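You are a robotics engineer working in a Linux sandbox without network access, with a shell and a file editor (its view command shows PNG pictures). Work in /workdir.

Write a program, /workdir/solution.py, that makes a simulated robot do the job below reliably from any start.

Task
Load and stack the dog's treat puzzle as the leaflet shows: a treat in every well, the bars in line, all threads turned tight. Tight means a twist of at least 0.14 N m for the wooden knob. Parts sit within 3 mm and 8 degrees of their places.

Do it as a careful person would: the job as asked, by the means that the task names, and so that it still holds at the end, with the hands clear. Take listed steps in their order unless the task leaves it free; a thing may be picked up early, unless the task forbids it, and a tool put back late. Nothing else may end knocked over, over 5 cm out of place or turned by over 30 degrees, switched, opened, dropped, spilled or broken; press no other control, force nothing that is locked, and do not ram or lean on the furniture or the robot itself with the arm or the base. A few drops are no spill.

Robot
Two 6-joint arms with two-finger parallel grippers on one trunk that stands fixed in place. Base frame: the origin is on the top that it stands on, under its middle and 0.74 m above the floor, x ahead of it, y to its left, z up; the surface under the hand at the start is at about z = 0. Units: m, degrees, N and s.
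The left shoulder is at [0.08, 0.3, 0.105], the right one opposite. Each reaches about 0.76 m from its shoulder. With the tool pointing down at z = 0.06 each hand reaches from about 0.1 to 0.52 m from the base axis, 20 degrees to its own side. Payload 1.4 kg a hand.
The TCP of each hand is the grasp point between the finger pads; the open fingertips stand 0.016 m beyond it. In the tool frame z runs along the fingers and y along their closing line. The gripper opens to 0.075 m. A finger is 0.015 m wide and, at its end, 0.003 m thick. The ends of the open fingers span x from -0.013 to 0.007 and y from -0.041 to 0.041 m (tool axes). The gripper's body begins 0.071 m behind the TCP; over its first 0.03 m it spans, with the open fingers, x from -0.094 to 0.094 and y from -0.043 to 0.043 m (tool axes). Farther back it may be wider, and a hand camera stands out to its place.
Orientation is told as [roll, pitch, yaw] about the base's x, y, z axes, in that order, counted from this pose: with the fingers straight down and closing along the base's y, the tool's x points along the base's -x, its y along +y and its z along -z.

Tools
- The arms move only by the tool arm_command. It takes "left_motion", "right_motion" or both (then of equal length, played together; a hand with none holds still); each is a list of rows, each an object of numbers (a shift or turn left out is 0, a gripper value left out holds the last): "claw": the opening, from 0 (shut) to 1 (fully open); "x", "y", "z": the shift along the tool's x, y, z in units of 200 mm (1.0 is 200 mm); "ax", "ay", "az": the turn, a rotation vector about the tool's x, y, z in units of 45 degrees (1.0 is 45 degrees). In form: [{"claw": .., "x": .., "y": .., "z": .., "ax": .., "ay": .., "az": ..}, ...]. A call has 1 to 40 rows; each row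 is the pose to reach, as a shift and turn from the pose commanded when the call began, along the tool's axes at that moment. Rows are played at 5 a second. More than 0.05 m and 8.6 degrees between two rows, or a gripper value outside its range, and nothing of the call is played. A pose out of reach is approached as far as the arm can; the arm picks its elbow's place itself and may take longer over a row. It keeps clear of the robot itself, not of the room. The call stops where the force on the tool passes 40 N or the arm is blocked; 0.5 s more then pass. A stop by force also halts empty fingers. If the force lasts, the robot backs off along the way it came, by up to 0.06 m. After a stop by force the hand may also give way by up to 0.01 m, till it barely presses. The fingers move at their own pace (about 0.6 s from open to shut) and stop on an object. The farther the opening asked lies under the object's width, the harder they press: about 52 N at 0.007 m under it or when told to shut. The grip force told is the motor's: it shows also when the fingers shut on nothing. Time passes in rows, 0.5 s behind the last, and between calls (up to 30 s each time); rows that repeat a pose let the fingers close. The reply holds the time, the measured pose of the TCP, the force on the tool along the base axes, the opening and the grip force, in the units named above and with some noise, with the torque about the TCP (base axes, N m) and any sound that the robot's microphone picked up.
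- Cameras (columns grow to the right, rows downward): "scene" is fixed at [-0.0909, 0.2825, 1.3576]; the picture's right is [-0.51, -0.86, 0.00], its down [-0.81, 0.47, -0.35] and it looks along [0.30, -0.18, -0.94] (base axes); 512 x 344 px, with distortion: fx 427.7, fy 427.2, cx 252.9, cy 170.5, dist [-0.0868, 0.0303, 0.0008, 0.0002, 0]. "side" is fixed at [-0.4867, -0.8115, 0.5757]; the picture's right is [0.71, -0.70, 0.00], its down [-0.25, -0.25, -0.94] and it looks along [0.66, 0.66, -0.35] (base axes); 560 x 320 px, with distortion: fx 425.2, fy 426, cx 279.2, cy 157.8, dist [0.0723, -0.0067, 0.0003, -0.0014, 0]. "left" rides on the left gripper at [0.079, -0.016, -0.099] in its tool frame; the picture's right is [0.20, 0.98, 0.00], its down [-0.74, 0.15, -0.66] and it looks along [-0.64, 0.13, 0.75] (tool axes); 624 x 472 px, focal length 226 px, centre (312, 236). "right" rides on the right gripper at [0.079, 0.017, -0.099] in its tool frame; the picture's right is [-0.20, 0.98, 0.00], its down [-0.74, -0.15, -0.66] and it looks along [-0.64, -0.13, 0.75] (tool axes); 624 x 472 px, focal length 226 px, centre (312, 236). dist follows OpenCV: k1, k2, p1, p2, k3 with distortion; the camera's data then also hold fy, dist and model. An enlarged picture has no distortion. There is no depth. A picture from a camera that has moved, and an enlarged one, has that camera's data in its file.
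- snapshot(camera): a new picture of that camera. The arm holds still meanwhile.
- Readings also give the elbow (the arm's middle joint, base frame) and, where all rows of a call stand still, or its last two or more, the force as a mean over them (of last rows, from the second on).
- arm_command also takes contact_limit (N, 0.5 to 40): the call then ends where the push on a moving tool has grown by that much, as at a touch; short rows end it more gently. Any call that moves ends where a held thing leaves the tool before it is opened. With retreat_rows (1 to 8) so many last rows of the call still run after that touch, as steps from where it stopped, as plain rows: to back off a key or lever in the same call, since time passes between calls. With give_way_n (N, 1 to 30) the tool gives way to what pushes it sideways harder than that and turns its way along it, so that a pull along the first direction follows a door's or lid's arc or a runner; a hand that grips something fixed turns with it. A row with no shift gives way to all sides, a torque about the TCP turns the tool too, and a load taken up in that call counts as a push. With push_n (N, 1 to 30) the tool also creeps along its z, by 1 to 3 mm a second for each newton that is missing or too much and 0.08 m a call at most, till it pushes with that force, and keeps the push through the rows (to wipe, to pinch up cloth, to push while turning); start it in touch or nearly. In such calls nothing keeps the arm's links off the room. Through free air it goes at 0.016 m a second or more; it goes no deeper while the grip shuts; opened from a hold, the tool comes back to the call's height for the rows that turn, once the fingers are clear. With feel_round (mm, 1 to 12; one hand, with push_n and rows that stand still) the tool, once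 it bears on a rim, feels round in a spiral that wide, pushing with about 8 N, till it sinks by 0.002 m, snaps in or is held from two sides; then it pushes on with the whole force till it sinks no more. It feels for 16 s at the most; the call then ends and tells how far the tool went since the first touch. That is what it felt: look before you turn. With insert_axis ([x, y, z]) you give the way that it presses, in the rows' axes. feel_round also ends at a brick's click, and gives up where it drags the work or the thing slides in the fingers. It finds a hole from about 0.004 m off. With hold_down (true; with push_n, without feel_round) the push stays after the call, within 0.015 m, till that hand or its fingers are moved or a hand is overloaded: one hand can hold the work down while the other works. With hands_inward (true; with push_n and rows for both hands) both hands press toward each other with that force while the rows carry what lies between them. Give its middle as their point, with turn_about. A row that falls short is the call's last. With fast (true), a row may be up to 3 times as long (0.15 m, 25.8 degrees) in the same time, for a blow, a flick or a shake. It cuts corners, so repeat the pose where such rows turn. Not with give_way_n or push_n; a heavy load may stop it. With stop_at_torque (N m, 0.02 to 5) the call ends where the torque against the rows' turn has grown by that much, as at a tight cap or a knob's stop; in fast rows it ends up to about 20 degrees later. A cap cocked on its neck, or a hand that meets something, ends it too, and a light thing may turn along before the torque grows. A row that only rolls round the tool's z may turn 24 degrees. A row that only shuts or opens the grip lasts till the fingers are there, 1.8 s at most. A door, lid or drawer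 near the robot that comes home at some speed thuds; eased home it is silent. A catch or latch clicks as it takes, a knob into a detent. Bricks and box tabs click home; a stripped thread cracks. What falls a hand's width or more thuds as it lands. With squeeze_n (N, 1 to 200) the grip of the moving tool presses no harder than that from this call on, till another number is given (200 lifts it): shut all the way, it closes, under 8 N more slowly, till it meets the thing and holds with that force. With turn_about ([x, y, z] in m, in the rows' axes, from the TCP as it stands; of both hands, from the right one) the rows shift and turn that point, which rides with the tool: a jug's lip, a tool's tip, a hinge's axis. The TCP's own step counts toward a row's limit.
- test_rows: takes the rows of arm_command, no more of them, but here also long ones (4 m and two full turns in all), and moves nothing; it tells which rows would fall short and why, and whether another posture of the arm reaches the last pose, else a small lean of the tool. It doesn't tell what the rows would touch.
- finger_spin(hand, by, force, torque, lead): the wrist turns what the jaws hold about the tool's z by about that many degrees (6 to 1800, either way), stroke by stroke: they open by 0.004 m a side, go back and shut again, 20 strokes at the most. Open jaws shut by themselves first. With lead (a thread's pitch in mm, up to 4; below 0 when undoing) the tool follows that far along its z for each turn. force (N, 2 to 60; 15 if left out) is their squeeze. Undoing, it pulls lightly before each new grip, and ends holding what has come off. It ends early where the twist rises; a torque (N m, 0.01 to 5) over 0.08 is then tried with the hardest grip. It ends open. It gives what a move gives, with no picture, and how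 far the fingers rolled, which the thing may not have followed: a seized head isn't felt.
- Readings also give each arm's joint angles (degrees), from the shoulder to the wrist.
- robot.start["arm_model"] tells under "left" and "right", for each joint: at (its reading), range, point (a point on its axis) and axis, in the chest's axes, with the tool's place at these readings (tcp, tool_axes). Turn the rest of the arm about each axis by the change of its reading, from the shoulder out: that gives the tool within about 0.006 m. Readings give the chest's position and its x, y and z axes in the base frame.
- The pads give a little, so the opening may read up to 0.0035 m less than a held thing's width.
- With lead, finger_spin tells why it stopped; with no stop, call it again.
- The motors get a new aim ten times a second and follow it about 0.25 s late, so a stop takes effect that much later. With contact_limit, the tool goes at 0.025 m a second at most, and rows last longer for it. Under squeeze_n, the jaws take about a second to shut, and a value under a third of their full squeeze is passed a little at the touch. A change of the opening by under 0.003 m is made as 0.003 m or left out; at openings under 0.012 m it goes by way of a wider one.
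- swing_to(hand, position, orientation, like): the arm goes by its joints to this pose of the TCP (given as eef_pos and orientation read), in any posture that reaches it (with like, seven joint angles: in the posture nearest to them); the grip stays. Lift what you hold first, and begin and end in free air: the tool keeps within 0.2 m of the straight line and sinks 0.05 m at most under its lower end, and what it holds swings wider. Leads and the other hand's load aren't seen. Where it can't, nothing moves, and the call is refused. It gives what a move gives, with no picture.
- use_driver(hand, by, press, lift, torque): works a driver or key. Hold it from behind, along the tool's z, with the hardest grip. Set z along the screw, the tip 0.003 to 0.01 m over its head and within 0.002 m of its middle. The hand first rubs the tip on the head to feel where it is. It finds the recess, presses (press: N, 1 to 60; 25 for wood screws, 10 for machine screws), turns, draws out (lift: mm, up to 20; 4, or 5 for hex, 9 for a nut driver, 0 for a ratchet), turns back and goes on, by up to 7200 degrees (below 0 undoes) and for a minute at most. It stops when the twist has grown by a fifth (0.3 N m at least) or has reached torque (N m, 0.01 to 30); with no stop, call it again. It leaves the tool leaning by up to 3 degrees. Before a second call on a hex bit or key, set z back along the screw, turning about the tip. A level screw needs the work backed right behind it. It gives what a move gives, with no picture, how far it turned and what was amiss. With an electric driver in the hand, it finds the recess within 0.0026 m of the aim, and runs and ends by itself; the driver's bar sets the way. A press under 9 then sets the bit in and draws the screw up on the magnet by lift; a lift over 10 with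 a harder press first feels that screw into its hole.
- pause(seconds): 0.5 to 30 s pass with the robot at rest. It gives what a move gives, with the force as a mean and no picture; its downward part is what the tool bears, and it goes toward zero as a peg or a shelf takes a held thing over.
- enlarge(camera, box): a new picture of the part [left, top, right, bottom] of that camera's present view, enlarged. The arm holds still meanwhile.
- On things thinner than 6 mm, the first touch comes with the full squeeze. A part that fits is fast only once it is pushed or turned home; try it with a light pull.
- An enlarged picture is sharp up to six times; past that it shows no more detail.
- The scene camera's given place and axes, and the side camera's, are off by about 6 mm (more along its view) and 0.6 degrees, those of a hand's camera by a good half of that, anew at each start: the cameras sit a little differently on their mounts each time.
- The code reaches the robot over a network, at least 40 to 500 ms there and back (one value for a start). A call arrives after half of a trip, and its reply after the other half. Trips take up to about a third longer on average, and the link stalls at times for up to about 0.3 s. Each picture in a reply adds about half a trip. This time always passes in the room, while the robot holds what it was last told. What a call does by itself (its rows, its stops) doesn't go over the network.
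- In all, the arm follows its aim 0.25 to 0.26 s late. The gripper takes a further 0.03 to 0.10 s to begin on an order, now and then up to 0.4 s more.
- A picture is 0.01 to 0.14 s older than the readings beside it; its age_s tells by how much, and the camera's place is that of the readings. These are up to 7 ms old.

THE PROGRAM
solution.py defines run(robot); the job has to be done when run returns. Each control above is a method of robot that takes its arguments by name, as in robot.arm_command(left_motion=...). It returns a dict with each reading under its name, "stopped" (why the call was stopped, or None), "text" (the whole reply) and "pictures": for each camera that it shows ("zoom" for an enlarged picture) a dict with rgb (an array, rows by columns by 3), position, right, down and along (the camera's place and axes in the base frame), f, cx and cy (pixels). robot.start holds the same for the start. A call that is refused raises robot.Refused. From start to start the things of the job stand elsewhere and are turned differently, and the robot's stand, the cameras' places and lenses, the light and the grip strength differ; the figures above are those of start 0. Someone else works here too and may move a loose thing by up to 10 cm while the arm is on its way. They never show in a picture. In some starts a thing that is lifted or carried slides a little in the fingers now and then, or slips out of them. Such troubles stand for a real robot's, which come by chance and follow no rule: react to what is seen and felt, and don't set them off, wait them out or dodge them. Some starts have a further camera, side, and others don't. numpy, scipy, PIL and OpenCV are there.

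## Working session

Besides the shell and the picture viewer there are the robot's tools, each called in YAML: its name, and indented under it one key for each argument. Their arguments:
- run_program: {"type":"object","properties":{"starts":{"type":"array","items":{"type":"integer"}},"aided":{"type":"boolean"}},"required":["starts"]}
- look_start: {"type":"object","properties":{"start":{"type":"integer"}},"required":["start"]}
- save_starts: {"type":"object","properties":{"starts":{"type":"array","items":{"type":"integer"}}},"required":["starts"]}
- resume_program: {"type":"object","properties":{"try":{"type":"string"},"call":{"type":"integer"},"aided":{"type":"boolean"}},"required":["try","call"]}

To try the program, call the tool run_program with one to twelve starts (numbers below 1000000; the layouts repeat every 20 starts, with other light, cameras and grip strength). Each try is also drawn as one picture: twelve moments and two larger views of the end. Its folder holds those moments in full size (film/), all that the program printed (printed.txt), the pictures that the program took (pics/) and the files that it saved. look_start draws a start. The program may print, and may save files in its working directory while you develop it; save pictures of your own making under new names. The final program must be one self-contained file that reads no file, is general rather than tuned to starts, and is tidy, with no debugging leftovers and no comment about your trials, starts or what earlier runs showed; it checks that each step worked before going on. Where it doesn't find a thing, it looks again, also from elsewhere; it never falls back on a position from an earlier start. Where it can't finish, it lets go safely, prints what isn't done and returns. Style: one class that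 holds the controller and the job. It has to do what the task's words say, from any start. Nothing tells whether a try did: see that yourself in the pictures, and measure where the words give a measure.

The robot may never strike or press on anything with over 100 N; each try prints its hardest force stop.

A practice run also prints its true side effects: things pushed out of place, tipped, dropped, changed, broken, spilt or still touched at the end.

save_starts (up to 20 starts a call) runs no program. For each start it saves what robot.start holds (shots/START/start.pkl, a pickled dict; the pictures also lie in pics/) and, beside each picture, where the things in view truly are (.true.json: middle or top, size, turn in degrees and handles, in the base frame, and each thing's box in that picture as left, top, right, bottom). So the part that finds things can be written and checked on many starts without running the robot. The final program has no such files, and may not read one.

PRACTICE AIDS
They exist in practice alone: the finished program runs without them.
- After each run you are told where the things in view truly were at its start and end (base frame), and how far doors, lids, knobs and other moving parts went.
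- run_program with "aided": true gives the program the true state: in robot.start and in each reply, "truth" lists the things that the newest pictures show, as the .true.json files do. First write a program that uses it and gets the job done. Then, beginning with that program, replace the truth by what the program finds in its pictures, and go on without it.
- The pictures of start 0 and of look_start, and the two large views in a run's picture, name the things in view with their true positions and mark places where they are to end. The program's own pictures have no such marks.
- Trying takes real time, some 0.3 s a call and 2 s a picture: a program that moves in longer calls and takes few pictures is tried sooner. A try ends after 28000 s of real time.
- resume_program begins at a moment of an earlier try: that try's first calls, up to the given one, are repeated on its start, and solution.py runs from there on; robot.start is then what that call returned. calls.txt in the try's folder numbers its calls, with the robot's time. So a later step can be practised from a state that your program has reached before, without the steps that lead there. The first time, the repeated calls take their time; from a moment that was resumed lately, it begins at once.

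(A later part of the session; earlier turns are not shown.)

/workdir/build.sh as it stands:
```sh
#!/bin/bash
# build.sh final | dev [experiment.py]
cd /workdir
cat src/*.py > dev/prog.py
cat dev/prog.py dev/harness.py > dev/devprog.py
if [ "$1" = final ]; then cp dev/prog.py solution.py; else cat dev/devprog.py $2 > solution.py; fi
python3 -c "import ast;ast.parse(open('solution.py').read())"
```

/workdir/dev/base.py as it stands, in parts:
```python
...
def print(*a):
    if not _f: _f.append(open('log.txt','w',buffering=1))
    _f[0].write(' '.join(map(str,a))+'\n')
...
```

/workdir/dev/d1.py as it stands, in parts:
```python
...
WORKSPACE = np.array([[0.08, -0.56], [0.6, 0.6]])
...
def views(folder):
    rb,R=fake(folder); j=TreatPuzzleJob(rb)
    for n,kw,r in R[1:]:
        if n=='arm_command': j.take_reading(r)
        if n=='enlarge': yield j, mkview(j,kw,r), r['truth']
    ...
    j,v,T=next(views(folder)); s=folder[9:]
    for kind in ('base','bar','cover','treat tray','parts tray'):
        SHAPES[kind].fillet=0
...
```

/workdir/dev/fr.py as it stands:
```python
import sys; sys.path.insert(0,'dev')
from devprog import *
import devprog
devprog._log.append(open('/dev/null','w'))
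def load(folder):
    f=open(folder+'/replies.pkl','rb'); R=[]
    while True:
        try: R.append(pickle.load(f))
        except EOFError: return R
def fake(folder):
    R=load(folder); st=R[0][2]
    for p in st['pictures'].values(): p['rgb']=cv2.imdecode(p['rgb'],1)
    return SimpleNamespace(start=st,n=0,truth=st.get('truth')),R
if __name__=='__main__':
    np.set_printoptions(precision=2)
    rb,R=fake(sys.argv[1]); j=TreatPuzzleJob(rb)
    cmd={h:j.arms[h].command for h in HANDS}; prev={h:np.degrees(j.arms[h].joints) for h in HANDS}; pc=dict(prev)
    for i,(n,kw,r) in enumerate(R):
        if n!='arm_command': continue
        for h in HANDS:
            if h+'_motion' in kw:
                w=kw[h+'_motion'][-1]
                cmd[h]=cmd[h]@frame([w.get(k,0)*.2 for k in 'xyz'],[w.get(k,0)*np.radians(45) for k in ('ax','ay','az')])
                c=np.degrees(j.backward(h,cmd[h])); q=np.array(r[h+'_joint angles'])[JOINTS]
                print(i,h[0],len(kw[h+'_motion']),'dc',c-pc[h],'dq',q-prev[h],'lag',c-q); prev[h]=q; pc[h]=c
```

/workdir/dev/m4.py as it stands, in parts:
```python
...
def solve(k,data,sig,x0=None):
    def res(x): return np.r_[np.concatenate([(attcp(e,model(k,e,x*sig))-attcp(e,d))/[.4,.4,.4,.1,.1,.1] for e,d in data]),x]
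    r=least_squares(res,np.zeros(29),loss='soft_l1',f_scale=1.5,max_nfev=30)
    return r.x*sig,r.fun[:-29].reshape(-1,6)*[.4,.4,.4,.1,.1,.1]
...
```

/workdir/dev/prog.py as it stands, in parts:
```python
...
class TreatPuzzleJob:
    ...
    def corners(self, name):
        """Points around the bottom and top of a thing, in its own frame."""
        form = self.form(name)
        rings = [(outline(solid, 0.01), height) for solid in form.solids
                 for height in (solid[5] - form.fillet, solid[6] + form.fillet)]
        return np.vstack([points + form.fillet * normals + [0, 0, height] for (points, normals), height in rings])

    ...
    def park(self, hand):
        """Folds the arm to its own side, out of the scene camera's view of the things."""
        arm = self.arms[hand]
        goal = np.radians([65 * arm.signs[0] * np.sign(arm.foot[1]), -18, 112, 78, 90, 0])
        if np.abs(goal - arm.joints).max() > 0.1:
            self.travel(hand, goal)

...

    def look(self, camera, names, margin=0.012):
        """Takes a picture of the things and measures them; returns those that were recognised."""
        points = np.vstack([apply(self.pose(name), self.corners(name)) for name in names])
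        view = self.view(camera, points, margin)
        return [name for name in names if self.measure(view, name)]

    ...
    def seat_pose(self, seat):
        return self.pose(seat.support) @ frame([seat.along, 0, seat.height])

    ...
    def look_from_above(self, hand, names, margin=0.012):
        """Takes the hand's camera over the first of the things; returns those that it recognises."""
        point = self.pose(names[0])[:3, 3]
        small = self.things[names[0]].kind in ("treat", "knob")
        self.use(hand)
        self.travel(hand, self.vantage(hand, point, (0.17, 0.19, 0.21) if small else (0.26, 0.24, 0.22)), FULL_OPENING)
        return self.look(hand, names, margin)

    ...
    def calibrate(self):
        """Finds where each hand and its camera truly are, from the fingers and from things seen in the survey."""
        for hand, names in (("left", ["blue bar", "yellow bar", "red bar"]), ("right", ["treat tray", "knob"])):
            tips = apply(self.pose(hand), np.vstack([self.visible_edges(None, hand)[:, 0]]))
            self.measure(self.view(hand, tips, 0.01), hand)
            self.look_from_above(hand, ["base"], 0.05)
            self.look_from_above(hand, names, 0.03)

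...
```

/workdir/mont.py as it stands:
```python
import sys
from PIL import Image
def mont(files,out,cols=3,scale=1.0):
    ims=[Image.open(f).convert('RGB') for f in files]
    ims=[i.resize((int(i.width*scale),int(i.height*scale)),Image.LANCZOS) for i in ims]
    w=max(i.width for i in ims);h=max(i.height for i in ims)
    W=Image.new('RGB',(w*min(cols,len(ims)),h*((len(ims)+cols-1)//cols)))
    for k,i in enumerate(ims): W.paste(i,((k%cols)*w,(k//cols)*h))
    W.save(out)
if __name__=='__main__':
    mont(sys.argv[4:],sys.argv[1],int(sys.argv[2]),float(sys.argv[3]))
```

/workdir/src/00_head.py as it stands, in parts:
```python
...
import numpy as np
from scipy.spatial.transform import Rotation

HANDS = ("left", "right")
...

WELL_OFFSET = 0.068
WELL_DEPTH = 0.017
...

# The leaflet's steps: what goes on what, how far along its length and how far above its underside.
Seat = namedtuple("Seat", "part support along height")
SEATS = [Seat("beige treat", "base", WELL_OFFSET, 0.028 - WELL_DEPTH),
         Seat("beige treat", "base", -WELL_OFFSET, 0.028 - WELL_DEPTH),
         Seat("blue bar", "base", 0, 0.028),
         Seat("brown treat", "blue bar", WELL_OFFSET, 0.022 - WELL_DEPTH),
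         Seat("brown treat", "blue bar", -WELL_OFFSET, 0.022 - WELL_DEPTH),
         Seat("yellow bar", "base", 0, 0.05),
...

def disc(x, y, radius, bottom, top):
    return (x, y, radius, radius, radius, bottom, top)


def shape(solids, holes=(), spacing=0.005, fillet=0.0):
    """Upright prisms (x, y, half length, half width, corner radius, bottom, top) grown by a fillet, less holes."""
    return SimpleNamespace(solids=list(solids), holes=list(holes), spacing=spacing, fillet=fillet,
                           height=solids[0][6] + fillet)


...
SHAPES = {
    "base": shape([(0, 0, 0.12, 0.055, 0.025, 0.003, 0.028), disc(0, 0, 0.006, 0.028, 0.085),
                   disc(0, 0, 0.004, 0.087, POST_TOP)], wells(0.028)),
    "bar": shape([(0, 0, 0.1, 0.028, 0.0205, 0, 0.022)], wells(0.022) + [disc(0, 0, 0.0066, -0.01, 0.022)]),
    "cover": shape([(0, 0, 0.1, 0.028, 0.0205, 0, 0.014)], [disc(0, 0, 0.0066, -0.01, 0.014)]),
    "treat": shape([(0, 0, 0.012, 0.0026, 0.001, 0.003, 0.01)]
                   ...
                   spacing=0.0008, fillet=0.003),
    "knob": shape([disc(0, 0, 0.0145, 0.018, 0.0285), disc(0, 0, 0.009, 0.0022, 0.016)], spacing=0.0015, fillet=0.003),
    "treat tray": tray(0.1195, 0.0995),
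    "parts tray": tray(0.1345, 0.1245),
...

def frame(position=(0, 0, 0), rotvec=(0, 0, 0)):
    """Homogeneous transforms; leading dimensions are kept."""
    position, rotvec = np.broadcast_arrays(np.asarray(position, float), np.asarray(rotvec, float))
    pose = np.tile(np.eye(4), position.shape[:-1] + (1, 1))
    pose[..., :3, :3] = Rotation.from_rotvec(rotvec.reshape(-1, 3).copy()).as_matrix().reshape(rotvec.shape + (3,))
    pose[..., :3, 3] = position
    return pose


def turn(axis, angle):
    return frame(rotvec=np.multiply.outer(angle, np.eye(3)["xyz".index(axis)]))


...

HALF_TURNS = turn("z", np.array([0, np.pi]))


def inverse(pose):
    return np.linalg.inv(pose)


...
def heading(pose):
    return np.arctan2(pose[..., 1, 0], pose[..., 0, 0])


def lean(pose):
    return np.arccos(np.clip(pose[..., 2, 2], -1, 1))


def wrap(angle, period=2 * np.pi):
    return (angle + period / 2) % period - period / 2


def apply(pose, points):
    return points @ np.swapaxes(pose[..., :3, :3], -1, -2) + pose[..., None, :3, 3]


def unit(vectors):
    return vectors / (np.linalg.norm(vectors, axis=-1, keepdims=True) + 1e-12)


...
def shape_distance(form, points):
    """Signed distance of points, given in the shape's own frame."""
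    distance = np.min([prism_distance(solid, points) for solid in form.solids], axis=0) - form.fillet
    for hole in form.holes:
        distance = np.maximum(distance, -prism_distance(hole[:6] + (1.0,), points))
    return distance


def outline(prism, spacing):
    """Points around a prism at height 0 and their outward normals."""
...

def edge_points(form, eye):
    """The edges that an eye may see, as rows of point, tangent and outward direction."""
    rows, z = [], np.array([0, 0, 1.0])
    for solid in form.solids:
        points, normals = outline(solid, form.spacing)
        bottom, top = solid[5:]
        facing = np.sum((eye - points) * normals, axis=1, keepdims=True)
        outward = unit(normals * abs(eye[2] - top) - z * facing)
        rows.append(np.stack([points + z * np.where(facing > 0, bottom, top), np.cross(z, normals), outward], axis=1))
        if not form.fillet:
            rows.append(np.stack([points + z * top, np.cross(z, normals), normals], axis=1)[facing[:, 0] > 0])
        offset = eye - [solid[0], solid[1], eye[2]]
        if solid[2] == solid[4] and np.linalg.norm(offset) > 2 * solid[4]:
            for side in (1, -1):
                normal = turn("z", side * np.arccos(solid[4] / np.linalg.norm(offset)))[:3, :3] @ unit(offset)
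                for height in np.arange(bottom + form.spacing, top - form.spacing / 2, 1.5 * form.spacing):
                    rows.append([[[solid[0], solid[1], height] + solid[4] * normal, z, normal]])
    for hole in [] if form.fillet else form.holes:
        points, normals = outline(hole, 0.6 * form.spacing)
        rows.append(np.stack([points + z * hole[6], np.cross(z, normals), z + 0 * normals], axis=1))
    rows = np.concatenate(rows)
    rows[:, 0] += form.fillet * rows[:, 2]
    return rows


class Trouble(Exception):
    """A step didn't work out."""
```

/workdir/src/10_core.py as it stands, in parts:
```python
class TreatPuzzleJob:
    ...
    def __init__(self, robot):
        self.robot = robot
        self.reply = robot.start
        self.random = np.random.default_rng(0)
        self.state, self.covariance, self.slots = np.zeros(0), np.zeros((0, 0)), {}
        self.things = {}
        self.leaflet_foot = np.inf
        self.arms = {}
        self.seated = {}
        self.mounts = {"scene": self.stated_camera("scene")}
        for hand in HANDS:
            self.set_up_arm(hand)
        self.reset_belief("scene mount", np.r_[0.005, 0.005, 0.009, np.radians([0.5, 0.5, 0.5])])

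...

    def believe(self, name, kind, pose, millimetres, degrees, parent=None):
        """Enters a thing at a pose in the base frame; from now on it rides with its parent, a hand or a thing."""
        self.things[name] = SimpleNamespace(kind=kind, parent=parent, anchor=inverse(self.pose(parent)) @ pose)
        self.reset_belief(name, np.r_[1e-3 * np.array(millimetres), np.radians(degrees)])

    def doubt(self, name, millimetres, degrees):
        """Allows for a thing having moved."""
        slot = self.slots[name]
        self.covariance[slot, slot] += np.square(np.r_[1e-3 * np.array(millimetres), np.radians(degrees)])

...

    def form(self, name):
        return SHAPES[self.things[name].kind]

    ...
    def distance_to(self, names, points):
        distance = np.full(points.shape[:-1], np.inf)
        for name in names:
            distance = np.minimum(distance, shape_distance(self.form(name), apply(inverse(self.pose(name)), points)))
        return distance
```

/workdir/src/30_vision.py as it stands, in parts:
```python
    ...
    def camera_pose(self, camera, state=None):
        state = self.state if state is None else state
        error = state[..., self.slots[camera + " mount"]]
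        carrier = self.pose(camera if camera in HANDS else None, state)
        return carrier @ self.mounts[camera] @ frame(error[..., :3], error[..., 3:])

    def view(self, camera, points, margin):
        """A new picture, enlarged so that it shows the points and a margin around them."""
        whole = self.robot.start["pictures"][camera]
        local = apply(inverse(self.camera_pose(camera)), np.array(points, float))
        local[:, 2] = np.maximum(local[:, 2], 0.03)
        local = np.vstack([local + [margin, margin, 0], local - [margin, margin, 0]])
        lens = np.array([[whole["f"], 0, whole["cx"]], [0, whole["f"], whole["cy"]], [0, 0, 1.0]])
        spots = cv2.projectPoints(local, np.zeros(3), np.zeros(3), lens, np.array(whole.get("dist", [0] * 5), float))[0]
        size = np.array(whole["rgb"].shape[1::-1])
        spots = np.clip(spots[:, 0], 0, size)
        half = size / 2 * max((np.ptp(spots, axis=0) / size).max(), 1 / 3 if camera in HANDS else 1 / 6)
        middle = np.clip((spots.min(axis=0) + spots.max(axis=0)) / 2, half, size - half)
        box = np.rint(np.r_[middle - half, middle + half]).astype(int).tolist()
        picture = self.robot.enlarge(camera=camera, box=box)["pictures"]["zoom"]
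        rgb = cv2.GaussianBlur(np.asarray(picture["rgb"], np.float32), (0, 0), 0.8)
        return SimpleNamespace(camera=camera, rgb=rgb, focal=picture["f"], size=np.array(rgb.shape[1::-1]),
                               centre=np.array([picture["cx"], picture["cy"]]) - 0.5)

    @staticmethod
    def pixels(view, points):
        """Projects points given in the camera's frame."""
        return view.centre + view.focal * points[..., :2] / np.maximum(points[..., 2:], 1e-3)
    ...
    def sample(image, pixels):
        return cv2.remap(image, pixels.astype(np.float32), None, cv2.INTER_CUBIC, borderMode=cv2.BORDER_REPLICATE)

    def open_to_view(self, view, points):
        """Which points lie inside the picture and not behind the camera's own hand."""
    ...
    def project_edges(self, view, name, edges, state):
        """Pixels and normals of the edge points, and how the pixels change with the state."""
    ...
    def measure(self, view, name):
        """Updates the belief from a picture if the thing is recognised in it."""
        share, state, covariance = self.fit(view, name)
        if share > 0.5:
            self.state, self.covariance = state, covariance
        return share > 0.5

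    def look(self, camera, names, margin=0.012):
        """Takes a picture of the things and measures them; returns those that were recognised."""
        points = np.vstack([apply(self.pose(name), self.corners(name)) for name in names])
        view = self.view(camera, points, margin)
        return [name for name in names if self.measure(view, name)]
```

```bash
cd /workdir && export OMP_NUM_THREADS=1 OPENBLAS_NUM_THREADS=1; cp -r src dev/src_v1 && cat > src/40_survey.py <<'E'
    # ---- Finding things ----

    def plan_view(self, view, height, cell):
        """Redraws a picture as a map of one level: the cells' places, their colours and which of them it shows."""
        xs, ys = (np.arange(*span, cell) for span in WORKSPACE)
        grid = np.stack(np.broadcast_arrays(xs, ys[:, None], height), axis=-1)
        seen = self.open_to_view(view, grid.reshape(-1, 3)).reshape(grid.shape[:2])
        part = np.ix_(seen.any(axis=1), seen.any(axis=0))
        pixels = self.pixels(view, apply(inverse(self.camera_pose(view.camera)), grid[part]))
        return grid[part], self.sample(view.logs, pixels), seen[part]

    @staticmethod
    def template(form, pose, eye, cell, half):
        """A kernel that rewards edges along a shape's outline and counts edges on its top against it."""
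        edges = edge_points(form, eye @ pose[:3, :3])
        edges = edges[np.abs(edges[:, 0, 2] - form.rim) < 0.001 + 3 * form.fillet]
        kernel = np.zeros((2 * half + 1, 2 * half + 1, 3), np.float32)
        if form.small:
            edges = edges[sight_gap(form, edges[:, 0], eye @ pose[:3, :3]) > -0.0002]
            steps = np.arange(-half, half + 1) * cell
            cells = np.stack(np.broadcast_arrays(steps, steps[:, None], form.rim), axis=-1)
            top = shape_distance(form, (cells + (form.height - form.rim) * eye / eye[2]) @ pose[:3, :3]) < 1e-5
            kernel[top, 2] = -0.3 / top.sum()
        points, tangents, _ = np.moveaxis(edges @ pose[:3, :3].T, 1, 0)
        points -= np.outer(points[:, 2] - form.rim, eye / eye[2])
        columns, rows = np.rint(points[:, :2].T / cell).astype(int) + half
        ways = -(tangents[:, 0] + 1j * tangents[:, 1]) ** 2 / len(points)
        np.add.at(kernel[..., :2], (rows, columns), np.c_[ways.real, ways.imag])
        return kernel

    def appearance(self, view, form, pose):
        """The colour of a shape's top at a pose, and how evenly it differs from what surrounds it."""
        relative = inverse(self.camera_pose(view.camera)) @ pose
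        eye = inverse(relative)[:3, 3]
        edges = edge_points(form, eye)
        around = edges[:, 0] + (0.002 if form.small else 0.005) * edges[:, 2]
        top, around = (self.sample(view.logs, self.pixels(view, apply(relative, points))[None])[0] for points in
                       (footprint(form) + [0, 0, form.height], around[sight_gap(form, around, eye) > 0.001]))
        usual = np.median(top, axis=0)
        colour = min(COLOURS, key=lambda colour: np.linalg.norm(np.diff(usual) + COLOURS[colour]))
        likeness = [np.exp(-np.sum((logs - usual) ** 2, axis=1) / spread ** 2).mean()
                    for logs, spread in ((top, 0.3), (around, 0.2))]
        return colour, likeness[0] - likeness[1]

    def sightings(self, view, kind):
        """The places where a picture seems to show a kind of thing."""
        form = SHAPES[kind]
        cell, step = (0.0008, 10) if form.small else (0.002, 2)
        grid, logs, seen = self.plan_view(view, form.rim, cell)
        slopes = (cv2.Sobel(logs, cv2.CV_32F, 1, 0) + 1j * cv2.Sobel(logs, cv2.CV_32F, 0, 1)) / 8
        ways, energy = np.sum(slopes ** 2, axis=2), np.sum(np.abs(slopes) ** 2, axis=2)
        field = np.dstack([ways.real, ways.imag, energy]) * (seen / (energy + 0.045 ** 2))[..., None]
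        half = int(np.hypot(*form.solids[0][2:4]) / cell) + 24
        field = np.pad(field.astype(np.float32), ((half, half), (half, half), (0, 0)))
        eye = self.camera_pose(view.camera)[:3, 3] - grid[seen].mean(axis=0)
        turns = turn("z", np.radians(np.arange(0, 360 / len(form.symmetries), step)))
        scores = [cv2.matchTemplate(field, self.template(form, pose, eye, cell, half), cv2.TM_CCORR) for pose in turns]
        scores, best_turns = np.max(scores, axis=0) * seen, np.argmax(scores, axis=0)
        found = []
        for _ in range(10):
            best = np.unravel_index(scores.argmax(), scores.shape)
            pose = frame(grid[best] * [1, 1, 0]) @ turns[best_turns[best]]
            colour, contrast = self.appearance(view, form, pose)
            found.append(SimpleNamespace(view=view, sort=(kind, colour), pose=pose, score=scores[best] + 0.4 * contrast))
            scores[np.linalg.norm(grid - grid[best], axis=-1) < 0.02] = -1
        return sorted(found, key=lambda sighting: -sighting.score)

    def resting(self, name, pose):
        """Sets a level pose down on whatever lies under it."""
        points = footprint(self.form(name))
        heights = np.arange(0.0005, SEATS[-1].height, 0.001)
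        others = [other for other in self.things if other != name and other not in self.missing]
        probes = apply(pose, points)[:, None] * [1, 1, 0] + np.outer(heights, [0, 0, 1])
        ground = np.max((self.distance_to(others, probes) < 0) * (heights + 0.0005), axis=1)
        along, across, height = linprog([0, 0, 1], -points - [0, 0, 1], -ground, bounds=(-1, 1)).x
        return frame([*pose[:2, 3], height], [0, 0, heading(pose)]) @ frame(rotvec=np.arctan([across, -along, 0]))

    def enter(self, name, sighting):
        """Believes a thing to be where it was sighted, unless that is ruled out."""
        form, view, pose = self.form(name), sighting.view, sighting.pose
        ray = self.camera_pose(view.camera)[:3, 3] - pose[:3, 3] - [0, 0, form.rim]
        if name in self.things:
            turned = np.abs(heading(inverse(self.pose(name)) @ pose @ form.symmetries))
            sighting.pose = pose @ form.symmetries[turned.argmin()]
        for _ in range(3):
            pose = self.resting(name, frame(ray * pose[2, 3] / ray[2]) @ sighting.pose)
        taken = [self.pose(other) for other in set(self.things) - self.missing if SORTS[other] == SORTS[name]]
        if name == "knob" and "base" in self.things:
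            taken += [self.seat_pose(seat) for seat in SEATS[:2]]
        if any(np.linalg.norm((other - pose)[:3, 3]) < 0.015 for other in taken):
            return False
        if name in FURNISHINGS:
            if pose[2, 3] > 0.008:
                return False
            pose = sighting.pose
        tilt = 0.1 + min(np.degrees(lean(pose)), 8)
        self.believe(name, pose, [100, 100, 0.2 + tilt / 2], [tilt, tilt, 8 if form.small else 2])
        # The place is known only relative to the camera, whose own error it shares.
        slopes = self.project_edges(view, name, np.array([[[0, 0, form.rim], [1, 0, 0]]]), self.state)[2][0]
        spread = slopes @ self.covariance
        noise = np.eye(2) * (0.002 * view.focal / np.linalg.norm(ray)) ** 2
        self.covariance = self.covariance - spread.T @ np.linalg.solve(spread @ slopes.T + noise, spread)
        return True

    def search(self, view, names):
        """Enters the missing things that a picture shows clearly; returns the doubtful sightings."""
        doubtful = []
        found = {kind: self.sightings(view, kind) for kind in {SORTS[name][0] for name in self.missing & set(names)}}
        for name in names:
            for sighting in found.get(SORTS[name][0], []):
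                if name not in self.missing or sighting.sort != SORTS[name] or sighting.score < 0.4:
                    continue
                if sighting.score < 0.62:
                    doubtful.append((name, sighting))
                elif self.enter(name, sighting):
                    self.missing.remove(name)
                    self.measure(view, name)
        return doubtful

    def check_sightings(self, doubtful):
        """Takes a close look at the likeliest of the doubtful sightings."""
        looks = 0
        for name, sighting in sorted(doubtful, key=lambda entry: -entry[1].score):
            if looks < 5 and name in self.missing and self.enter(name, sighting):
                looks += 1
                if self.look_from_above(self.nearer_hand(sighting.pose), [name], 0.025):
                    self.missing.remove(name)

    def patches(self):
        """The middles of the patches of the table, nearest first to where the missing things should be."""
        rest = [np.array([x, y, 0]) for x in (0.22, 0.42) for y in (-0.4, -0.2, 0, 0.2, 0.4)]
        while rest and self.missing:
            known = [name for name in sorted(self.missing) + ["treat tray"] if name in self.things]
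            if known:
                rest.sort(key=lambda middle: np.linalg.norm(middle - self.pose(known[0])[:3, 3]))
            yield rest.pop(0)

    def find_leaflet(self, view):
        """The leaflet's foot is where a wide stretch of pale paper begins."""
        grid, logs, seen = self.plan_view(view, 0, 0.004)
        paper = seen & (np.linalg.norm(np.diff(logs) + COLOURS["grey"], axis=2) < 0.2) & (grid[..., 0] > 0.3)
        wide = np.sum(paper & (self.distance_to(self.things, grid) > 0.01), axis=0) * 0.004 > 0.2
        self.leaflet_foot = grid[0, wide, 0].min(initial=np.inf)

    def survey(self):
        """Checks that the large things stand where they did, and finds whatever is missing."""
        for hand in HANDS:
            self.park(hand)
        large = [name for name in SORTS if not self.form(name).small]
        for name in large:
            if name not in self.missing and not self.things[name].parent:
                self.doubt(name, [2, 2, 0], [0, 0, 1])
                if not self.look("scene", [name]):
                    self.missing.add(name)
        overview = self.view("scene", [(x, y, 0) for x in WORKSPACE[0] for y in WORKSPACE[1] * 0.88], 0)
        doubtful = self.search(overview, large)
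        self.find_leaflet(overview)
        for middle in self.patches():
            doubtful += self.search(self.view("scene", middle + apply(QUARTER_TURNS, [0.1, 0.1, 0])[:, 0], 0.02), SORTS)
        if not self.calibrated and not self.missing & set(large):
            self.calibrate()
        self.check_sightings(doubtful)
        for middle in self.patches():
            hand = self.nearer_hand(frame(middle))
            self.hover(hand, middle, (0.26, 0.24, 0.22))
            self.check_sightings(self.search(self.view(hand, [middle], 0.13), SORTS))
        if self.missing:
            raise Trouble("not found: " + ", ".join(sorted(self.missing)))

E
python3 - <<'E'
import re
def sub(f,a,b,n=1):
    s=open(f).read(); assert a in s,(f,a); open(f,'w').write(s.replace(a,b) if n==0 else s.replace(a,b,n))
h='src/00_head.py'
sub(h,"from scipy.spatial","from scipy.optimize import linprog\nfrom scipy.spatial")
sub(h,"WELL_OFFSET = 0.068","WORKSPACE = np.array([[0.08, 0.6], [-0.56, 0.6]])\nWELL_OFFSET = 0.068")
sub(h,"# The leaflet's steps",'''# Colours as the logarithms of red over green and of green over blue.
COLOURS = {"beige": (0.3, 0.52), "brown": (0.5, 0.36), "green": (-0.2, 0.75), "grey": (0.07, 0.1),
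           "blue": (-0.37, -0.42), "yellow": (0.24, 1.4), "red": (1.0, 0.16)}
# Each thing's kind and colour.
SORTS = {"treat tray": ("treat tray", "grey"), "parts tray": ("parts tray", "grey"), "base": ("base", "beige"),
         "blue bar": ("bar", "blue"), "yellow bar": ("bar", "yellow"), "red bar": ("cover", "red"),
         "knob": ("knob", "beige"),
         **{f"{colour} treat {i}": ("treat", colour) for colour in ("beige", "brown", "green") for i in (1, 2)}}
FURNISHINGS = ("treat tray", "parts tray", "base")

# The leaflet's steps''')
s=open(h).read()
a=s.index("def disc("); b=s.index("def frame("); c=s.index("def inverse(")
s=s[:a]+s[b:c].replace('HALF_TURNS = turn("z", np.array([0, np.pi]))\n\n\n','')+s[a:b]+s[c:]
open(h,'w').write(s)
sub(h,'''def shape(solids, holes=(), spacing=0.005, fillet=0.0):''','''def shape(solids, holes=(), spacing=0.005, fillet=0.0, folds=2):''')
sub(h,'''    return SimpleNamespace(solids=list(solids), holes=list(holes), spacing=spacing, fillet=fillet,
                           height=solids[0][6] + fillet)''','''    small, (bottom, top) = solids[0][2] < 0.02, solids[0][5:]
    return SimpleNamespace(solids=solids, holes=holes, spacing=spacing, fillet=fillet, small=small,
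                           height=top + fillet, rim=(bottom + top) / 2 if small else top,
                           symmetries=turn("z", np.arange(folds) * 2 * np.pi / folds))''')
sub(h,"0.016)], spacing=0.0015, fillet=0.003),","0.016)],\n                  spacing=0.0015, fillet=0.003, folds=12),")
sub(h,"def edge_points(",'''def footprint(form):
    """Points spread over a shape's underside."""
    rings = np.vstack([outline(solid, 2 * form.spacing)[0] for solid in form.solids if solid[5] < 0.02])
    return np.vstack([share * rings for share in ((0.9,) if form.small else (0.9, 0.5))])


def sight_gap(form, points, eye):
    """How closely the eye's lines of sight through points pass a shape."""
    return shape_distance(form, points[:, None] + np.linspace(-0.03, 0.03, 31)[:, None] * unit(eye)).min(axis=1)


def edge_points(''')
c='src/10_core.py'
sub(c,"        self.seated = {}\n","        self.seated = {}\n        self.missing = set(SORTS)\n        self.calibrated = False\n")
sub(c,"def believe(self, name, kind, pose,","def believe(self, name, pose,")
sub(c,"SimpleNamespace(kind=kind, parent","SimpleNamespace(parent")
sub(c,'''    def form(self, name):
        return SHAPES[self.things[name].kind]''','''    @staticmethod
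    def form(name):
        return SHAPES[SORTS[name][0]]''')
v='src/30_vision.py'
sub(v,'''        return SimpleNamespace(camera=camera, rgb=rgb, focal=picture["f"], size=np.array(rgb.shape[1::-1]),
                               centre=np.array([picture["cx"], picture["cy"]]) - 0.5)''','''        return SimpleNamespace(camera=camera, rgb=rgb, logs=np.log(rgb + 5), size=np.array(rgb.shape[1::-1]),
                               focal=picture["f"], centre=np.array([picture["cx"], picture["cy"]]) - 0.5)''')
sub('src/40_survey.py','''            doubtful += self.search(self.view("scene", middle + apply(QUARTER_TURNS, [0.1, 0.1, 0])[:, 0], 0.02), SORTS)''','''            corners = [middle + (x, y, 0) for x in (-0.1, 0.1) for y in (-0.1, 0.1)]
            doubtful += self.search(self.view("scene", corners, 0.02), SORTS)''')
E
cat > dev/d6.py <<'E'
from d1 import *
np.set_printoptions(precision=2)
for folder in sorted(glob.glob('runs/018*'))[int(sys.argv[1])::2]:
    out=folder[9:]; t=time.time(); D=[]
    for k,(j,v,T) in enumerate(views(folder)):
        v.logs=np.log(v.rgb+5)
        if k==0:
            large=[n for n in SORTS if not j.form(n).small]; T0=T
            for n in large: out+=' %s %s'%(n[:6],np.array([s.score for s in j.sightings(v,SORTS[n][0]) if s.sort==SORTS[n]][:2]))
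            D+=j.search(v,large); j.find_leaflet(v); out+='\n   missing large %s leaflet %.3f'%(j.missing&set(large),j.leaflet_foot-[t for t in T if t['name']=='leaflet'][0]['centre'][0])
        elif v.camera=='scene': D+=j.search(v,SORTS)
    E=[]
    for n in j.things:
        P=j.pose(n); c=min([t for t in T0 if all(w in t['name'].split() for w in n.split() if not w.isdigit())],key=lambda t:np.linalg.norm(t['centre']-P[:3,3]))
        E.append(np.r_[(P[:2,3]-c['centre'][:2])*1e3,(P[2,3]-c['foot_top_z'][0])*1e3,wrap(np.degrees(heading(P))-c['yaw'],90)*(n!='knob'),np.degrees(lean(P))])
    E=np.array(E); E[:,:2]-=np.median(E[:,:2],0)
    print(out,'missing',j.missing,[(n,round(s.score,2)) for n,s in D if n in j.missing][:4],'maxerr',abs(E).max(0),'%.0fs'%(time.time()-t))
E
./build.sh dev; (python3 dev/d6.py 0 & python3 dev/d6.py 1; wait)
```

```text
Traceback (most recent call last):
  File "/workdir/dev/d6.py", line 10, in <module>
    D+=j.search(v,large); j.find_leaflet(v); out+='\n   missing large %s leaflet %.3f'%(j.missing&set(large),j.leaflet_foot-[t for t in T if t['name']=='leaflet'][0]['centre'][0])
                                                                                                                            ~~~~~~~~~~~~~~~~~~~~~~~~~~~~~~~~~~~~~~^^^
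IndexError: list index out of range
Traceback (most recent call last):
  File "/workdir/dev/d6.py", line 10, in <module>
    D+=j.search(v,large); j.find_leaflet(v); out+='\n   missing large %s leaflet %.3f'%(j.missing&set(large),j.leaflet_foot-[t for t in T if t['name']=='leaflet'][0]['centre'][0])
                                                                                                                            ~~~~~~~~~~~~~~~~~~~~~~~~~~~~~~~~~~~~~~^^^
IndexError: list index out of range
```

```bash
cd /workdir && export OMP_NUM_THREADS=1 OPENBLAS_NUM_THREADS=1; sed -i "s/T0=T$/T=T0=T+j.robot.start['truth']/" dev/d6.py; (python3 dev/d6.py 0 & python3 dev/d6.py 1; wait)
```

```text
start0 treat  [1.16 0.98] parts  [0.99 0.84] base [0.95 0.73] blue b [1.26 0.68] yellow [1.17 0.67] red ba [1.27 0.93]
   missing large set() leaflet -0.110 missing {'brown treat 2'} [('brown treat 2', np.float32(0.59)), ('brown treat 2', np.float32(0.6)), ('brown treat 2', np.float32(0.54)), ('brown treat 2', np.float32(0.57))] maxerr [ 3.03 12.26  0.02  1.49  0.04] 32s
start10 treat  [1.15 0.96] parts  [0.78 0.75] base [1.01 0.71] blue b [1.26 0.78] yellow [1.21 0.7 ] red ba [1.28 0.99]
   missing large set() leaflet -0.078 missing set() [] maxerr [6.52 7.84 0.05 0.58 0.04] 26s
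start19 treat  [1.21 0.99] parts  [0.91 0.78] base [0.94 0.72] blue b [1.25 0.69] yellow [1.17 0.69] red ba [1.22 0.94]
   missing large set() leaflet -0.102 missing set() [] maxerr [ 36.72 534.24  13.39   2.     1.87] 30s
start6 treat  [1.16 1.  ] parts  [0.78 0.77] base [0.95 0.7 ] blue b [1.24 0.7 ] yellow [1.19 0.73] red ba [1.24 0.96]
   missing large set() leaflet -0.130 missing set() [] maxerr [22.23  8.9   0.03  1.28  0.01] 26s
start1 treat  [1.17 0.97] parts  [0.99 0.83] base [0.92 0.73] blue b [1.27 0.62] yellow [1.2  0.62] red ba [1.25 0.95]
   missing large set() leaflet -0.099 missing set() [] maxerr [8.92 6.09 0.04 0.72 0.03] 25s
start12 treat  [1.17 0.88] parts  [0.9 0.8] base [0.97 0.76] blue b [1.26 0.6 ] yellow [1.16 0.58] red ba [1.27 0.95]
   missing large {'parts tray'} leaflet -0.291 missing {'parts tray'} [('parts tray', np.float32(0.5)), ('parts tray', np.float32(0.5)), ('parts tray', np.float32(0.52)), ('parts tray', np.float32(0.51))] maxerr [ 3.   14.62 13.    1.64  4.75] 36s
start28 treat  [1.15 0.97] parts  [0.97 0.84] base [1.   0.72] blue b [1.26 0.68] yellow [1.19 0.64] red ba []
   missing large {'red bar'} leaflet -0.217 missing {'red bar'} [] maxerr [ 28.86 531.53  13.     4.     0.02] 34s
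start9 treat  [1.16 0.95] parts  [0.99 0.78] base [0.97 0.77] blue b [0.93 0.58] yellow [1.18 0.67] red ba []
   missing large {'red bar'} leaflet -0.131 missing {'red bar'} [] maxerr [75.29  7.72  3.99  0.96  0.01] 36s
```

```bash
cd /workdir && export OMP_NUM_THREADS=1 OPENBLAS_NUM_THREADS=1; cat > dev/ed.py <<'E'
def sub(f,a,b,n=1):
    import glob
    f=glob.glob('/workdir/src/%s*'%f)[0] if '/' not in f else f
    s=open(f).read(); assert a in s,(f,a); open(f,'w').write(s.replace(a,b) if n==0 else s.replace(a,b,n))
E
python3 - <<'E'
import sys; sys.path.insert(0,'dev')
from ed import sub
sub('00','''    """Points spread over a shape's underside."""
    rings = np.vstack([outline(solid, 2 * form.spacing)[0] for solid in form.solids if solid[5] < 0.02])
    return np.vstack([share * rings for share in ((0.9,) if form.small else (0.9, 0.5))])''','''    """Points around a shape's underside, a little way in from its edge."""
    return 0.9 * np.vstack([outline(solid, 2 * form.spacing)[0] for solid in form.solids if solid[5] < 0.02])''')
sub('40','sighting.score < 0.62','sighting.score < (0.65 if self.form(name).small else 0.85)')
sub('40','''        paper = seen & (np.linalg.norm(np.diff(logs) + COLOURS["grey"], axis=2) < 0.2) & (grid[..., 0] > 0.3)
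        wide = np.sum(paper & (self''','''        behind = grid[..., 0] > max((self.pose(name)[0, 3] for name in self.things), default=np.inf)
        paper = seen & behind & (np.linalg.norm(np.diff(logs) + COLOURS["grey"], axis=2) < 0.2)
        wide = np.sum(paper & (self''')
sub('dev/d6.py',"    E=np.array(E);","        if abs(E[-1][:2]).max()>30: out+=' BAD %s %s'%(n,P[:3,3])\n    E=np.array(E);")
sub('dev/d6.py',"for n in large: out","for n in large[:3]: out")
E
./build.sh dev; (python3 dev/d6.py 0 & python3 dev/d6.py 1; wait) | sed 's/np.float32//g';  python3 mont.py view/m.png 2 1 runs/018_start{28,9}/pics/004_zoom.png
```

```text
start1 treat  [1.16 1.07] parts  [1.06 0.93] base [1.11 0.58]
   missing large set() leaflet -0.099 missing set() [] maxerr [8.92 6.09 0.04 0.72 0.03] 26s
start12 treat  [1.22 0.98] parts  [1.04 0.91] base [1.16 0.49]
   missing large set() leaflet -0.071 missing set() [] maxerr [ 6.85  4.11 13.    0.57  0.02] 25s
start28 treat  [1.18 0.95] parts  [0.93 0.76] base [1.13 0.5 ]
   missing large {'red bar', 'parts tray'} leaflet -0.085 missing {'red bar'} [] maxerr [ 4.65  4.5  13.    4.    0.04] 50s
start9 treat  [1.19 0.87] parts  [0.98 0.91] base [1.08 0.54]
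   missing large {'red bar'} leaflet -0.103 missing {'red bar'} [] maxerr [ 4.71  6.91 13.    1.21  0.01] 36s
start0 treat  [1.17 0.99] parts  [1.07 0.97] base [1.17 0.53]
   missing large set() leaflet -0.078 missing {'brown treat 2'} [('brown treat 2', (0.57)), ('brown treat 2', (0.59)), ('brown treat 2', (0.55)), ('brown treat 2', (0.5))] maxerr [9.66 9.1  0.02 1.55 0.01] 35s
start10 treat  [1.1  0.95] parts  [1.08 0.83] base [1.19 0.41]
   missing large {'yellow bar'} leaflet -0.098 missing {'brown treat 2'} [('brown treat 2', (0.45)), ('brown treat 2', (0.63)), ('brown treat 2', (0.57)), ('brown treat 2', (0.51))] maxerr [7.5  7.54 0.08 1.08 0.05] 46s
start19 treat  [1.21 0.91] parts  [1.04 0.74] base [1.12 0.59]
   missing large set() leaflet -0.066 missing set() [] maxerr [ 6.98  6.18 13.    1.22  0.06] 28s
start6 treat  [1.18 0.97] parts  [1.07 0.77] base [1.09]
   missing large {'yellow bar'} leaflet -0.118 missing set() [] maxerr [8.69 8.54 0.03 0.77 0.02] 36s
```

View /workdir/view/m.png

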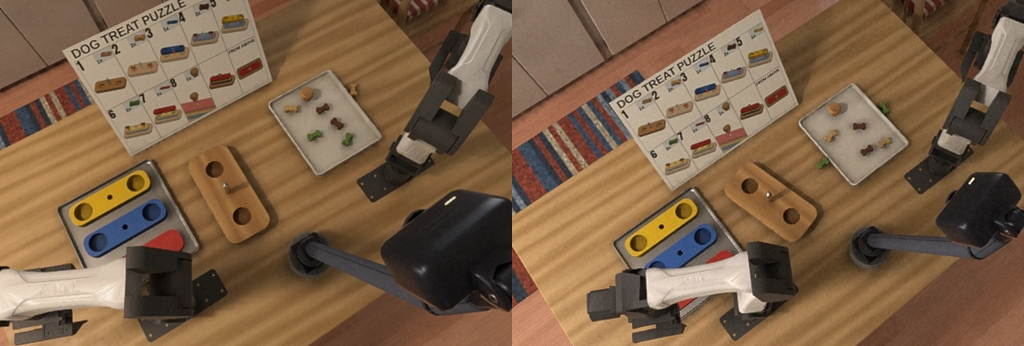

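```bash
cd /workdir && export OMP_NUM_THREADS=1 OPENBLAS_NUM_THREADS=1; python3 - <<'E'
import sys; sys.path.insert(0,'dev')
from ed import sub
sub('00','''    return 0.9 * np.vstack([outline(solid, 2 * form.spacing)[0] for solid in form.solids if solid[5] < 0.02])''','''    rings = [outline(solid, 2 * form.spacing) for solid in form.solids[:None if form.small else 1]]
    return np.vstack([points - (0.001 if form.small else 0.007) * normals for points, normals in rings])''')
sub('dev/d6.py',"if abs(E[-1][:2]).max()>30: out+=' BAD %s %s'%(n,P[:3,3])","if abs(E[-1][:2]).max()>30 or abs(E[-1][2])>1: out+=' BAD %s %s %s'%(n,P[:3,3]*1e3,c['centre'])")
sub('20','[65 * arm.signs[0] * np.sign(arm.foot[1]), -18, 112, 78, 90, 0]','[95 * arm.signs[0] * np.sign(arm.foot[1]), -5, 100, 82, 90, 0]')
E
./build.sh dev; (python3 dev/d6.py 0 & python3 dev/d6.py 1; wait) | sed 's/np.float32//g' | grep missing | cut -c1-220
```

```text
   missing large set() leaflet -0.099 missing set() [] maxerr [8.92 6.09 0.04 0.72 0.03] 26s
   missing large set() leaflet -0.071 BAD beige treat 2 [ 318.2  -369.38   22.72] [0.305, -0.373, 0.011] BAD brown treat 2 [ 334.83 -319.13   20.99] [0.318, -0.321, 0.011] missing set() [] maxerr [ 6.85  4.93 18.72  9.5 
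   missing large {'red bar'} leaflet -0.081 BAD beige treat 2 [ 312.94 -339.94   13.  ] [0.305, -0.343, 0.007] missing {'red bar'} [] maxerr [11.43  7.38 13.    4.    0.02] 40s
   missing large {'red bar'} leaflet -0.103 BAD green treat 2 [ 264.65 -277.25   13.  ] [0.275, -0.293, 0.007] missing {'red bar'} [] maxerr [ 4.71  6.91 13.    1.21  0.01] 37s
   missing large set() leaflet -0.078 missing {'brown treat 2'} [('brown treat 2', (0.57)), ('brown treat 2', (0.59)), ('brown treat 2', (0.56)), ('brown treat 2', (0.51))] maxerr [9.66 9.1  0.02 1.55 0.01] 37s
   missing large set() leaflet -0.150 BAD treat tray [363.05 397.6   -0.01] [0.32, -0.175, 0.007] BAD red bar [245.74 375.54   9.91] [0.245, 0.38, 0.011] BAD beige treat 1 [ 236.85 -174.55   -0.  ] [0.234, -0.186, 0.011]
   missing large set() leaflet -0.066 BAD beige treat 2 [ 394.85 -398.51   12.81] [0.374, -0.395, 0.007] missing set() [] maxerr [ 6.82  6.16 12.81  1.24 22.92] 30s
   missing large set() leaflet -0.150 BAD treat tray [406.81 330.1   -0.03] [0.37, -0.225, 0.007] BAD red bar [293.14 331.14  13.77] [0.295, 0.33, 0.011] BAD beige treat 2 [ 416.06 -277.      0.  ] [0.415, -0.277, 0.011]
```

```bash
cd /workdir && export OMP_NUM_THREADS=1 OPENBLAS_NUM_THREADS=1; python3 - <<'E'
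import sys; sys.path.insert(0,'dev')
from ed import sub
sub('40','''        top, around = (self.sample(view.logs, self.pixels(view, apply(relative, points))[None])[0] for points in
                       (footprint(form) + [0, 0, form.height], around[sight_gap(form, around, eye) > 0.001]))''','''        rings = (1, 0.75, 0.5) if form is SHAPES["treat tray"] else (1,)
        top = np.vstack([share * footprint(form) for share in rings]) + [0, 0, form.height]
        top, around = (self.sample(view.logs, self.pixels(view, apply(relative, points))[None])[0]
                       for points in (top, around[sight_gap(form, around, eye) > 0.001]))''')
s=open('src/40_survey.py').read(); a=s.index('    def resting('); b=s.index('    def enter(')
open('src/40_survey.py','w').write(s[:a]+'''    def ground(self, points, ignored):
        """The height of the highest large thing, or of the table, under points."""
        heights = np.arange(0.001, SEATS[-1].height + 1e-4, 0.001)
        names = [name for name in self.things if name in LARGE and name != ignored and name not in self.missing]
        probes = points[..., None, :] * [1, 1, 0] + np.outer(heights - 0.001, [0, 0, 1])
        return np.max((self.distance_to(names, probes) < -1e-4) * heights, axis=-1)

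    def resting(self, name, pose):
        """Sets a level pose down on what lies under it, or beside an edge that it barely overlaps."""
        points = footprint(self.form(name))
        shifts = frame([(x, y, 0) for x in (0, -0.003, 0.003) for y in (0, -0.003, 0.003)])
        ground = min(self.ground(apply(shifts @ pose, points), name), key=np.sum)
        along, across, height = linprog([0, 0, 1], -points - [0, 0, 1], -ground, bounds=(-1, 1)).x
        return frame([*pose[:2, 3], height], [0, 0, heading(pose)]) @ frame(rotvec=np.arctan([across, -along, 0]))

'''+s[b:])
sub('40','''if SORTS[other] == SORTS[name]]''','''if self.form(other).small == form.small
                 and other not in FURNISHINGS]''')
sub('40','''        if any(np.linalg.norm((other - pose)[:3, 3]) < 0.015 for other in taken):
            return False
        if name in FURNISHINGS:
            if pose[2, 3] > 0.008:
                return False
            pose = sighting.pose
''','''        if name in FURNISHINGS:
            if self.ground(pose[None, :3, 3], name) > 0:
                return False
            pose = sighting.pose
        elif any(np.linalg.norm((other - pose)[:3, 3]) < 0.015 for other in taken):
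            return False
''')
sub('40','''                    self.missing.remove(name)
                    self.measure(view, name)''','''                    self.missing.remove(name)
                    self.measure(self.view_of(view.camera, [name]) if name in LARGE else view, name)''')
sub('40','''        large = [name for name in SORTS if not self.form(name).small]
        for name in large:''','''        for name in LARGE:''')
sub('40','overview, large','overview, LARGE'); sub('40','set(large)','set(LARGE)')
sub('00','FURNISHINGS = ("treat tray", "parts tray", "base")','FURNISHINGS = ("treat tray", "parts tray", "base")\nLARGE = FURNISHINGS + ("blue bar", "yellow bar", "red bar")')
sub('30','''    def look(self, camera, names, margin=0.012):
        """Takes a picture of the things and measures them; returns those that were recognised."""
        points = np.vstack([apply(self.pose(name), self.corners(name)) for name in names])
        view = self.view(camera, points, margin)
''','''    def view_of(self, camera, names, margin=0.012):
        return self.view(camera, np.vstack([apply(self.pose(name), self.corners(name)) for name in names]), margin)

    def look(self, camera, names, margin=0.012):
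        """Takes a picture of the things and measures them; returns those that were recognised."""
        view = self.view_of(camera, names, margin)
''')
sub('dev/d6.py',"v.logs=np.log(v.rgb+5)","v.logs=np.log(v.rgb+5); j.view_of=lambda *a: v")
E
./build.sh dev; (python3 dev/d6.py 0 & python3 dev/d6.py 1; wait) | sed 's/np.float32//g' | grep missing | cut -c1-220
```

```text
   missing large set() leaflet -0.078 missing {'brown treat 2'} [('brown treat 2', (0.57)), ('brown treat 2', (0.59)), ('brown treat 2', (0.56)), ('brown treat 2', (0.51))] maxerr [9.66 9.1  0.02 1.55 0.01] 35s
   missing large set() leaflet -0.102 missing set() [] maxerr [7.58 8.4  0.06 1.28 0.04] 26s
   missing large set() leaflet -0.066 missing set() [] maxerr [7.19 6.27 0.03 1.2  0.06] 30s
   missing large set() leaflet -0.118 missing set() [] maxerr [8.45 8.57 0.03 0.8  0.01] 29s
   missing large set() leaflet -0.099 missing set() [] maxerr [8.92 6.09 0.04 0.72 0.03] 25s
   missing large set() leaflet -0.071 missing set() [] maxerr [7.33 5.57 0.06 8.89 0.02] 30s
   missing large {'red bar'} leaflet -0.081 missing {'red bar'} [] maxerr [11.61  7.36  0.01  4.    0.02] 36s
   missing large {'red bar'} leaflet -0.103 missing {'red bar'} [] maxerr [4.84 6.82 0.01 1.08 0.01] 37s
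```

```bash
cd /workdir && awk '/^def tk/,0' runs/016_start8/solution.py | cut -c1-260; W=230 ./L 016 "." | tail -22
```

```text
def tk(j, tag):
    r=j.robot.snapshot(camera='side'); LOG('TRUTH',tag,[(t['name'][:6],t['centre'][2],t['yaw'],t['tilt']) for t in r['truth'] if t['name'] in ('wooden knob','red cover bar','treat puzzle base')])
def run(robot):
    j = Dev.restore(Tap(robot), '/workdir/runs/015_start8', 'k2'); h='left'; seat=SEATS[-1]; arm=j.arms[h]
    try:
        j.take_reading(j.robot.pause(seconds=.5)); tk(j,'start')
        p=j.pose('knob')[:3,3]; d=p-arm.foot; G=lambda z,a: frame(p+[0,0,.023+z],[0,0,np.arctan2(d[1],d[0])+np.radians(a)])@DOWN
        def arc(z0,z1,a0,a1,**k): return j.follow(h,j.eased(h,j.joints_for(h,np.array([G(z,a) for z,a in zip(np.linspace(z0,z1,30),np.linspace(a0,a1,30))])),.1),**k)
        a=0; z=0
        for i in range(15):
            arc(z,z,a,100); j.set_grip(h,0,squeeze_n=12); t0=j.reply['left_torque']
            ok=arc(z-.003,z-.004,100,-100,touching=True,stop_at_torque=.15); a=-100
            LOG('TORQUE',t0,j.reply['left_torque']); tk(j,i)
            if not ok: break
            z=j.pose(h)[2,3]-p[2]-.023; j.set_grip(h,.05)
        j.checkpoint('k3')
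        for i in range(12):
            r=j.robot.arm_command(left_motion=[{'az':2/45}]*4); LOG('step',r['left_orientation'],r['left_torque'],r['left_force'])
        tk(j,'after')
    except Exception: LOG(traceback.format_exc()); print('EXC', traceback.format_exc()[-200:])
    j.checkpoint('end')
 grip 286 l 0.05 -> 0.0495 0.1
 mv 287 l 36 [226.6 84.8 106.3] err [0. 0.5 -0.1] [0.1 0.2 0.2] F [1.6, -2.0, 2.3] op 0.0495
 grip 288 l 0 -> 0.0345 12.8
 mv 289 l 36 T [226.6 84.8 102.3] err [0.1 -1.2 2.6] [-0.4 -0.3 0.4] F [2.1, -2.4, 3.4] op 0.0345
TORQUE [0.07, 0.02, -0.03] [-0.15, -0.04, 0.05]
TRUTH 8 [('treat ', 0.049, -1.0, 0), ('red co', 0.079, 179.0, 0), ('wooden', 0.104, 5.0, 0)]
 grip 291 l 0.05 -> 0.0495 0.0
 mv 292 l 36 [226.6 84.8 104.9] err [-0.5 -0.2 -0.2] [0. 0.1 -0.1] F [0.7, -2.7, 0.4] op 0.0495
 grip 293 l 0 -> 0.0345 13.1
 mv 294 l 36 T [226.6 84.8 100.9] err [-0.1 -1.5 2.7] [-0.7 -0.1 0.8] F [1.0, -0.2, 1.7] op 0.0345
TORQUE [0.01, 0.07, -0.01] [-0.08, 0.07, 0.05]
TRUTH 9 [('treat ', 0.049, -1.0, 0), ('red co', 0.079, 179.0, 0), ('wooden', 0.103, 166.0, 0)]
 grip 296 l 0.05 -> 0.0506 0.1
 mv 297 l 36 [226.6 84.8 103.5] err [0.4 -1.8 -0.1] [-0.1 -0. -0.3] F [2.0, -1.7, 1.3] op 0.0506
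 grip 298 l 0 -> 0.0343 9.5
 !! 299 arm_command {'stopped': 'stopped in row 30 (left hand): the torque grew by the amount asked; the commanded pose is now the measured one', 'stopped in row 30 (left hand)': 'the torque grew by the amount asked; the commanded
 mv 299 l 36 T [226.6 84.8 99.5] err [0.8 -1.1 4.2] [-1.3 -0.3 35.9] F [-0.8, 1.5, -1.4] op 0.0341
TORQUE [0.03, -0.04, 0.02] [-0.02, -0.03, -0.15]
TRUTH 10 [('treat ', 0.049, -1.0, 0), ('red co', 0.079, 179.0, 0), ('wooden', 0.103, 9.0, 0)]
== checkpoint k3 call 300
step [5.9, -2.5, -120.3] [0.06, -0.01, 0.14] [0.4, -0.6, -0.1]
step [5.7, -2.4, -121.5] [-0.05, -0.13, 0.21] [0.5, -1.9, 0.0]
```

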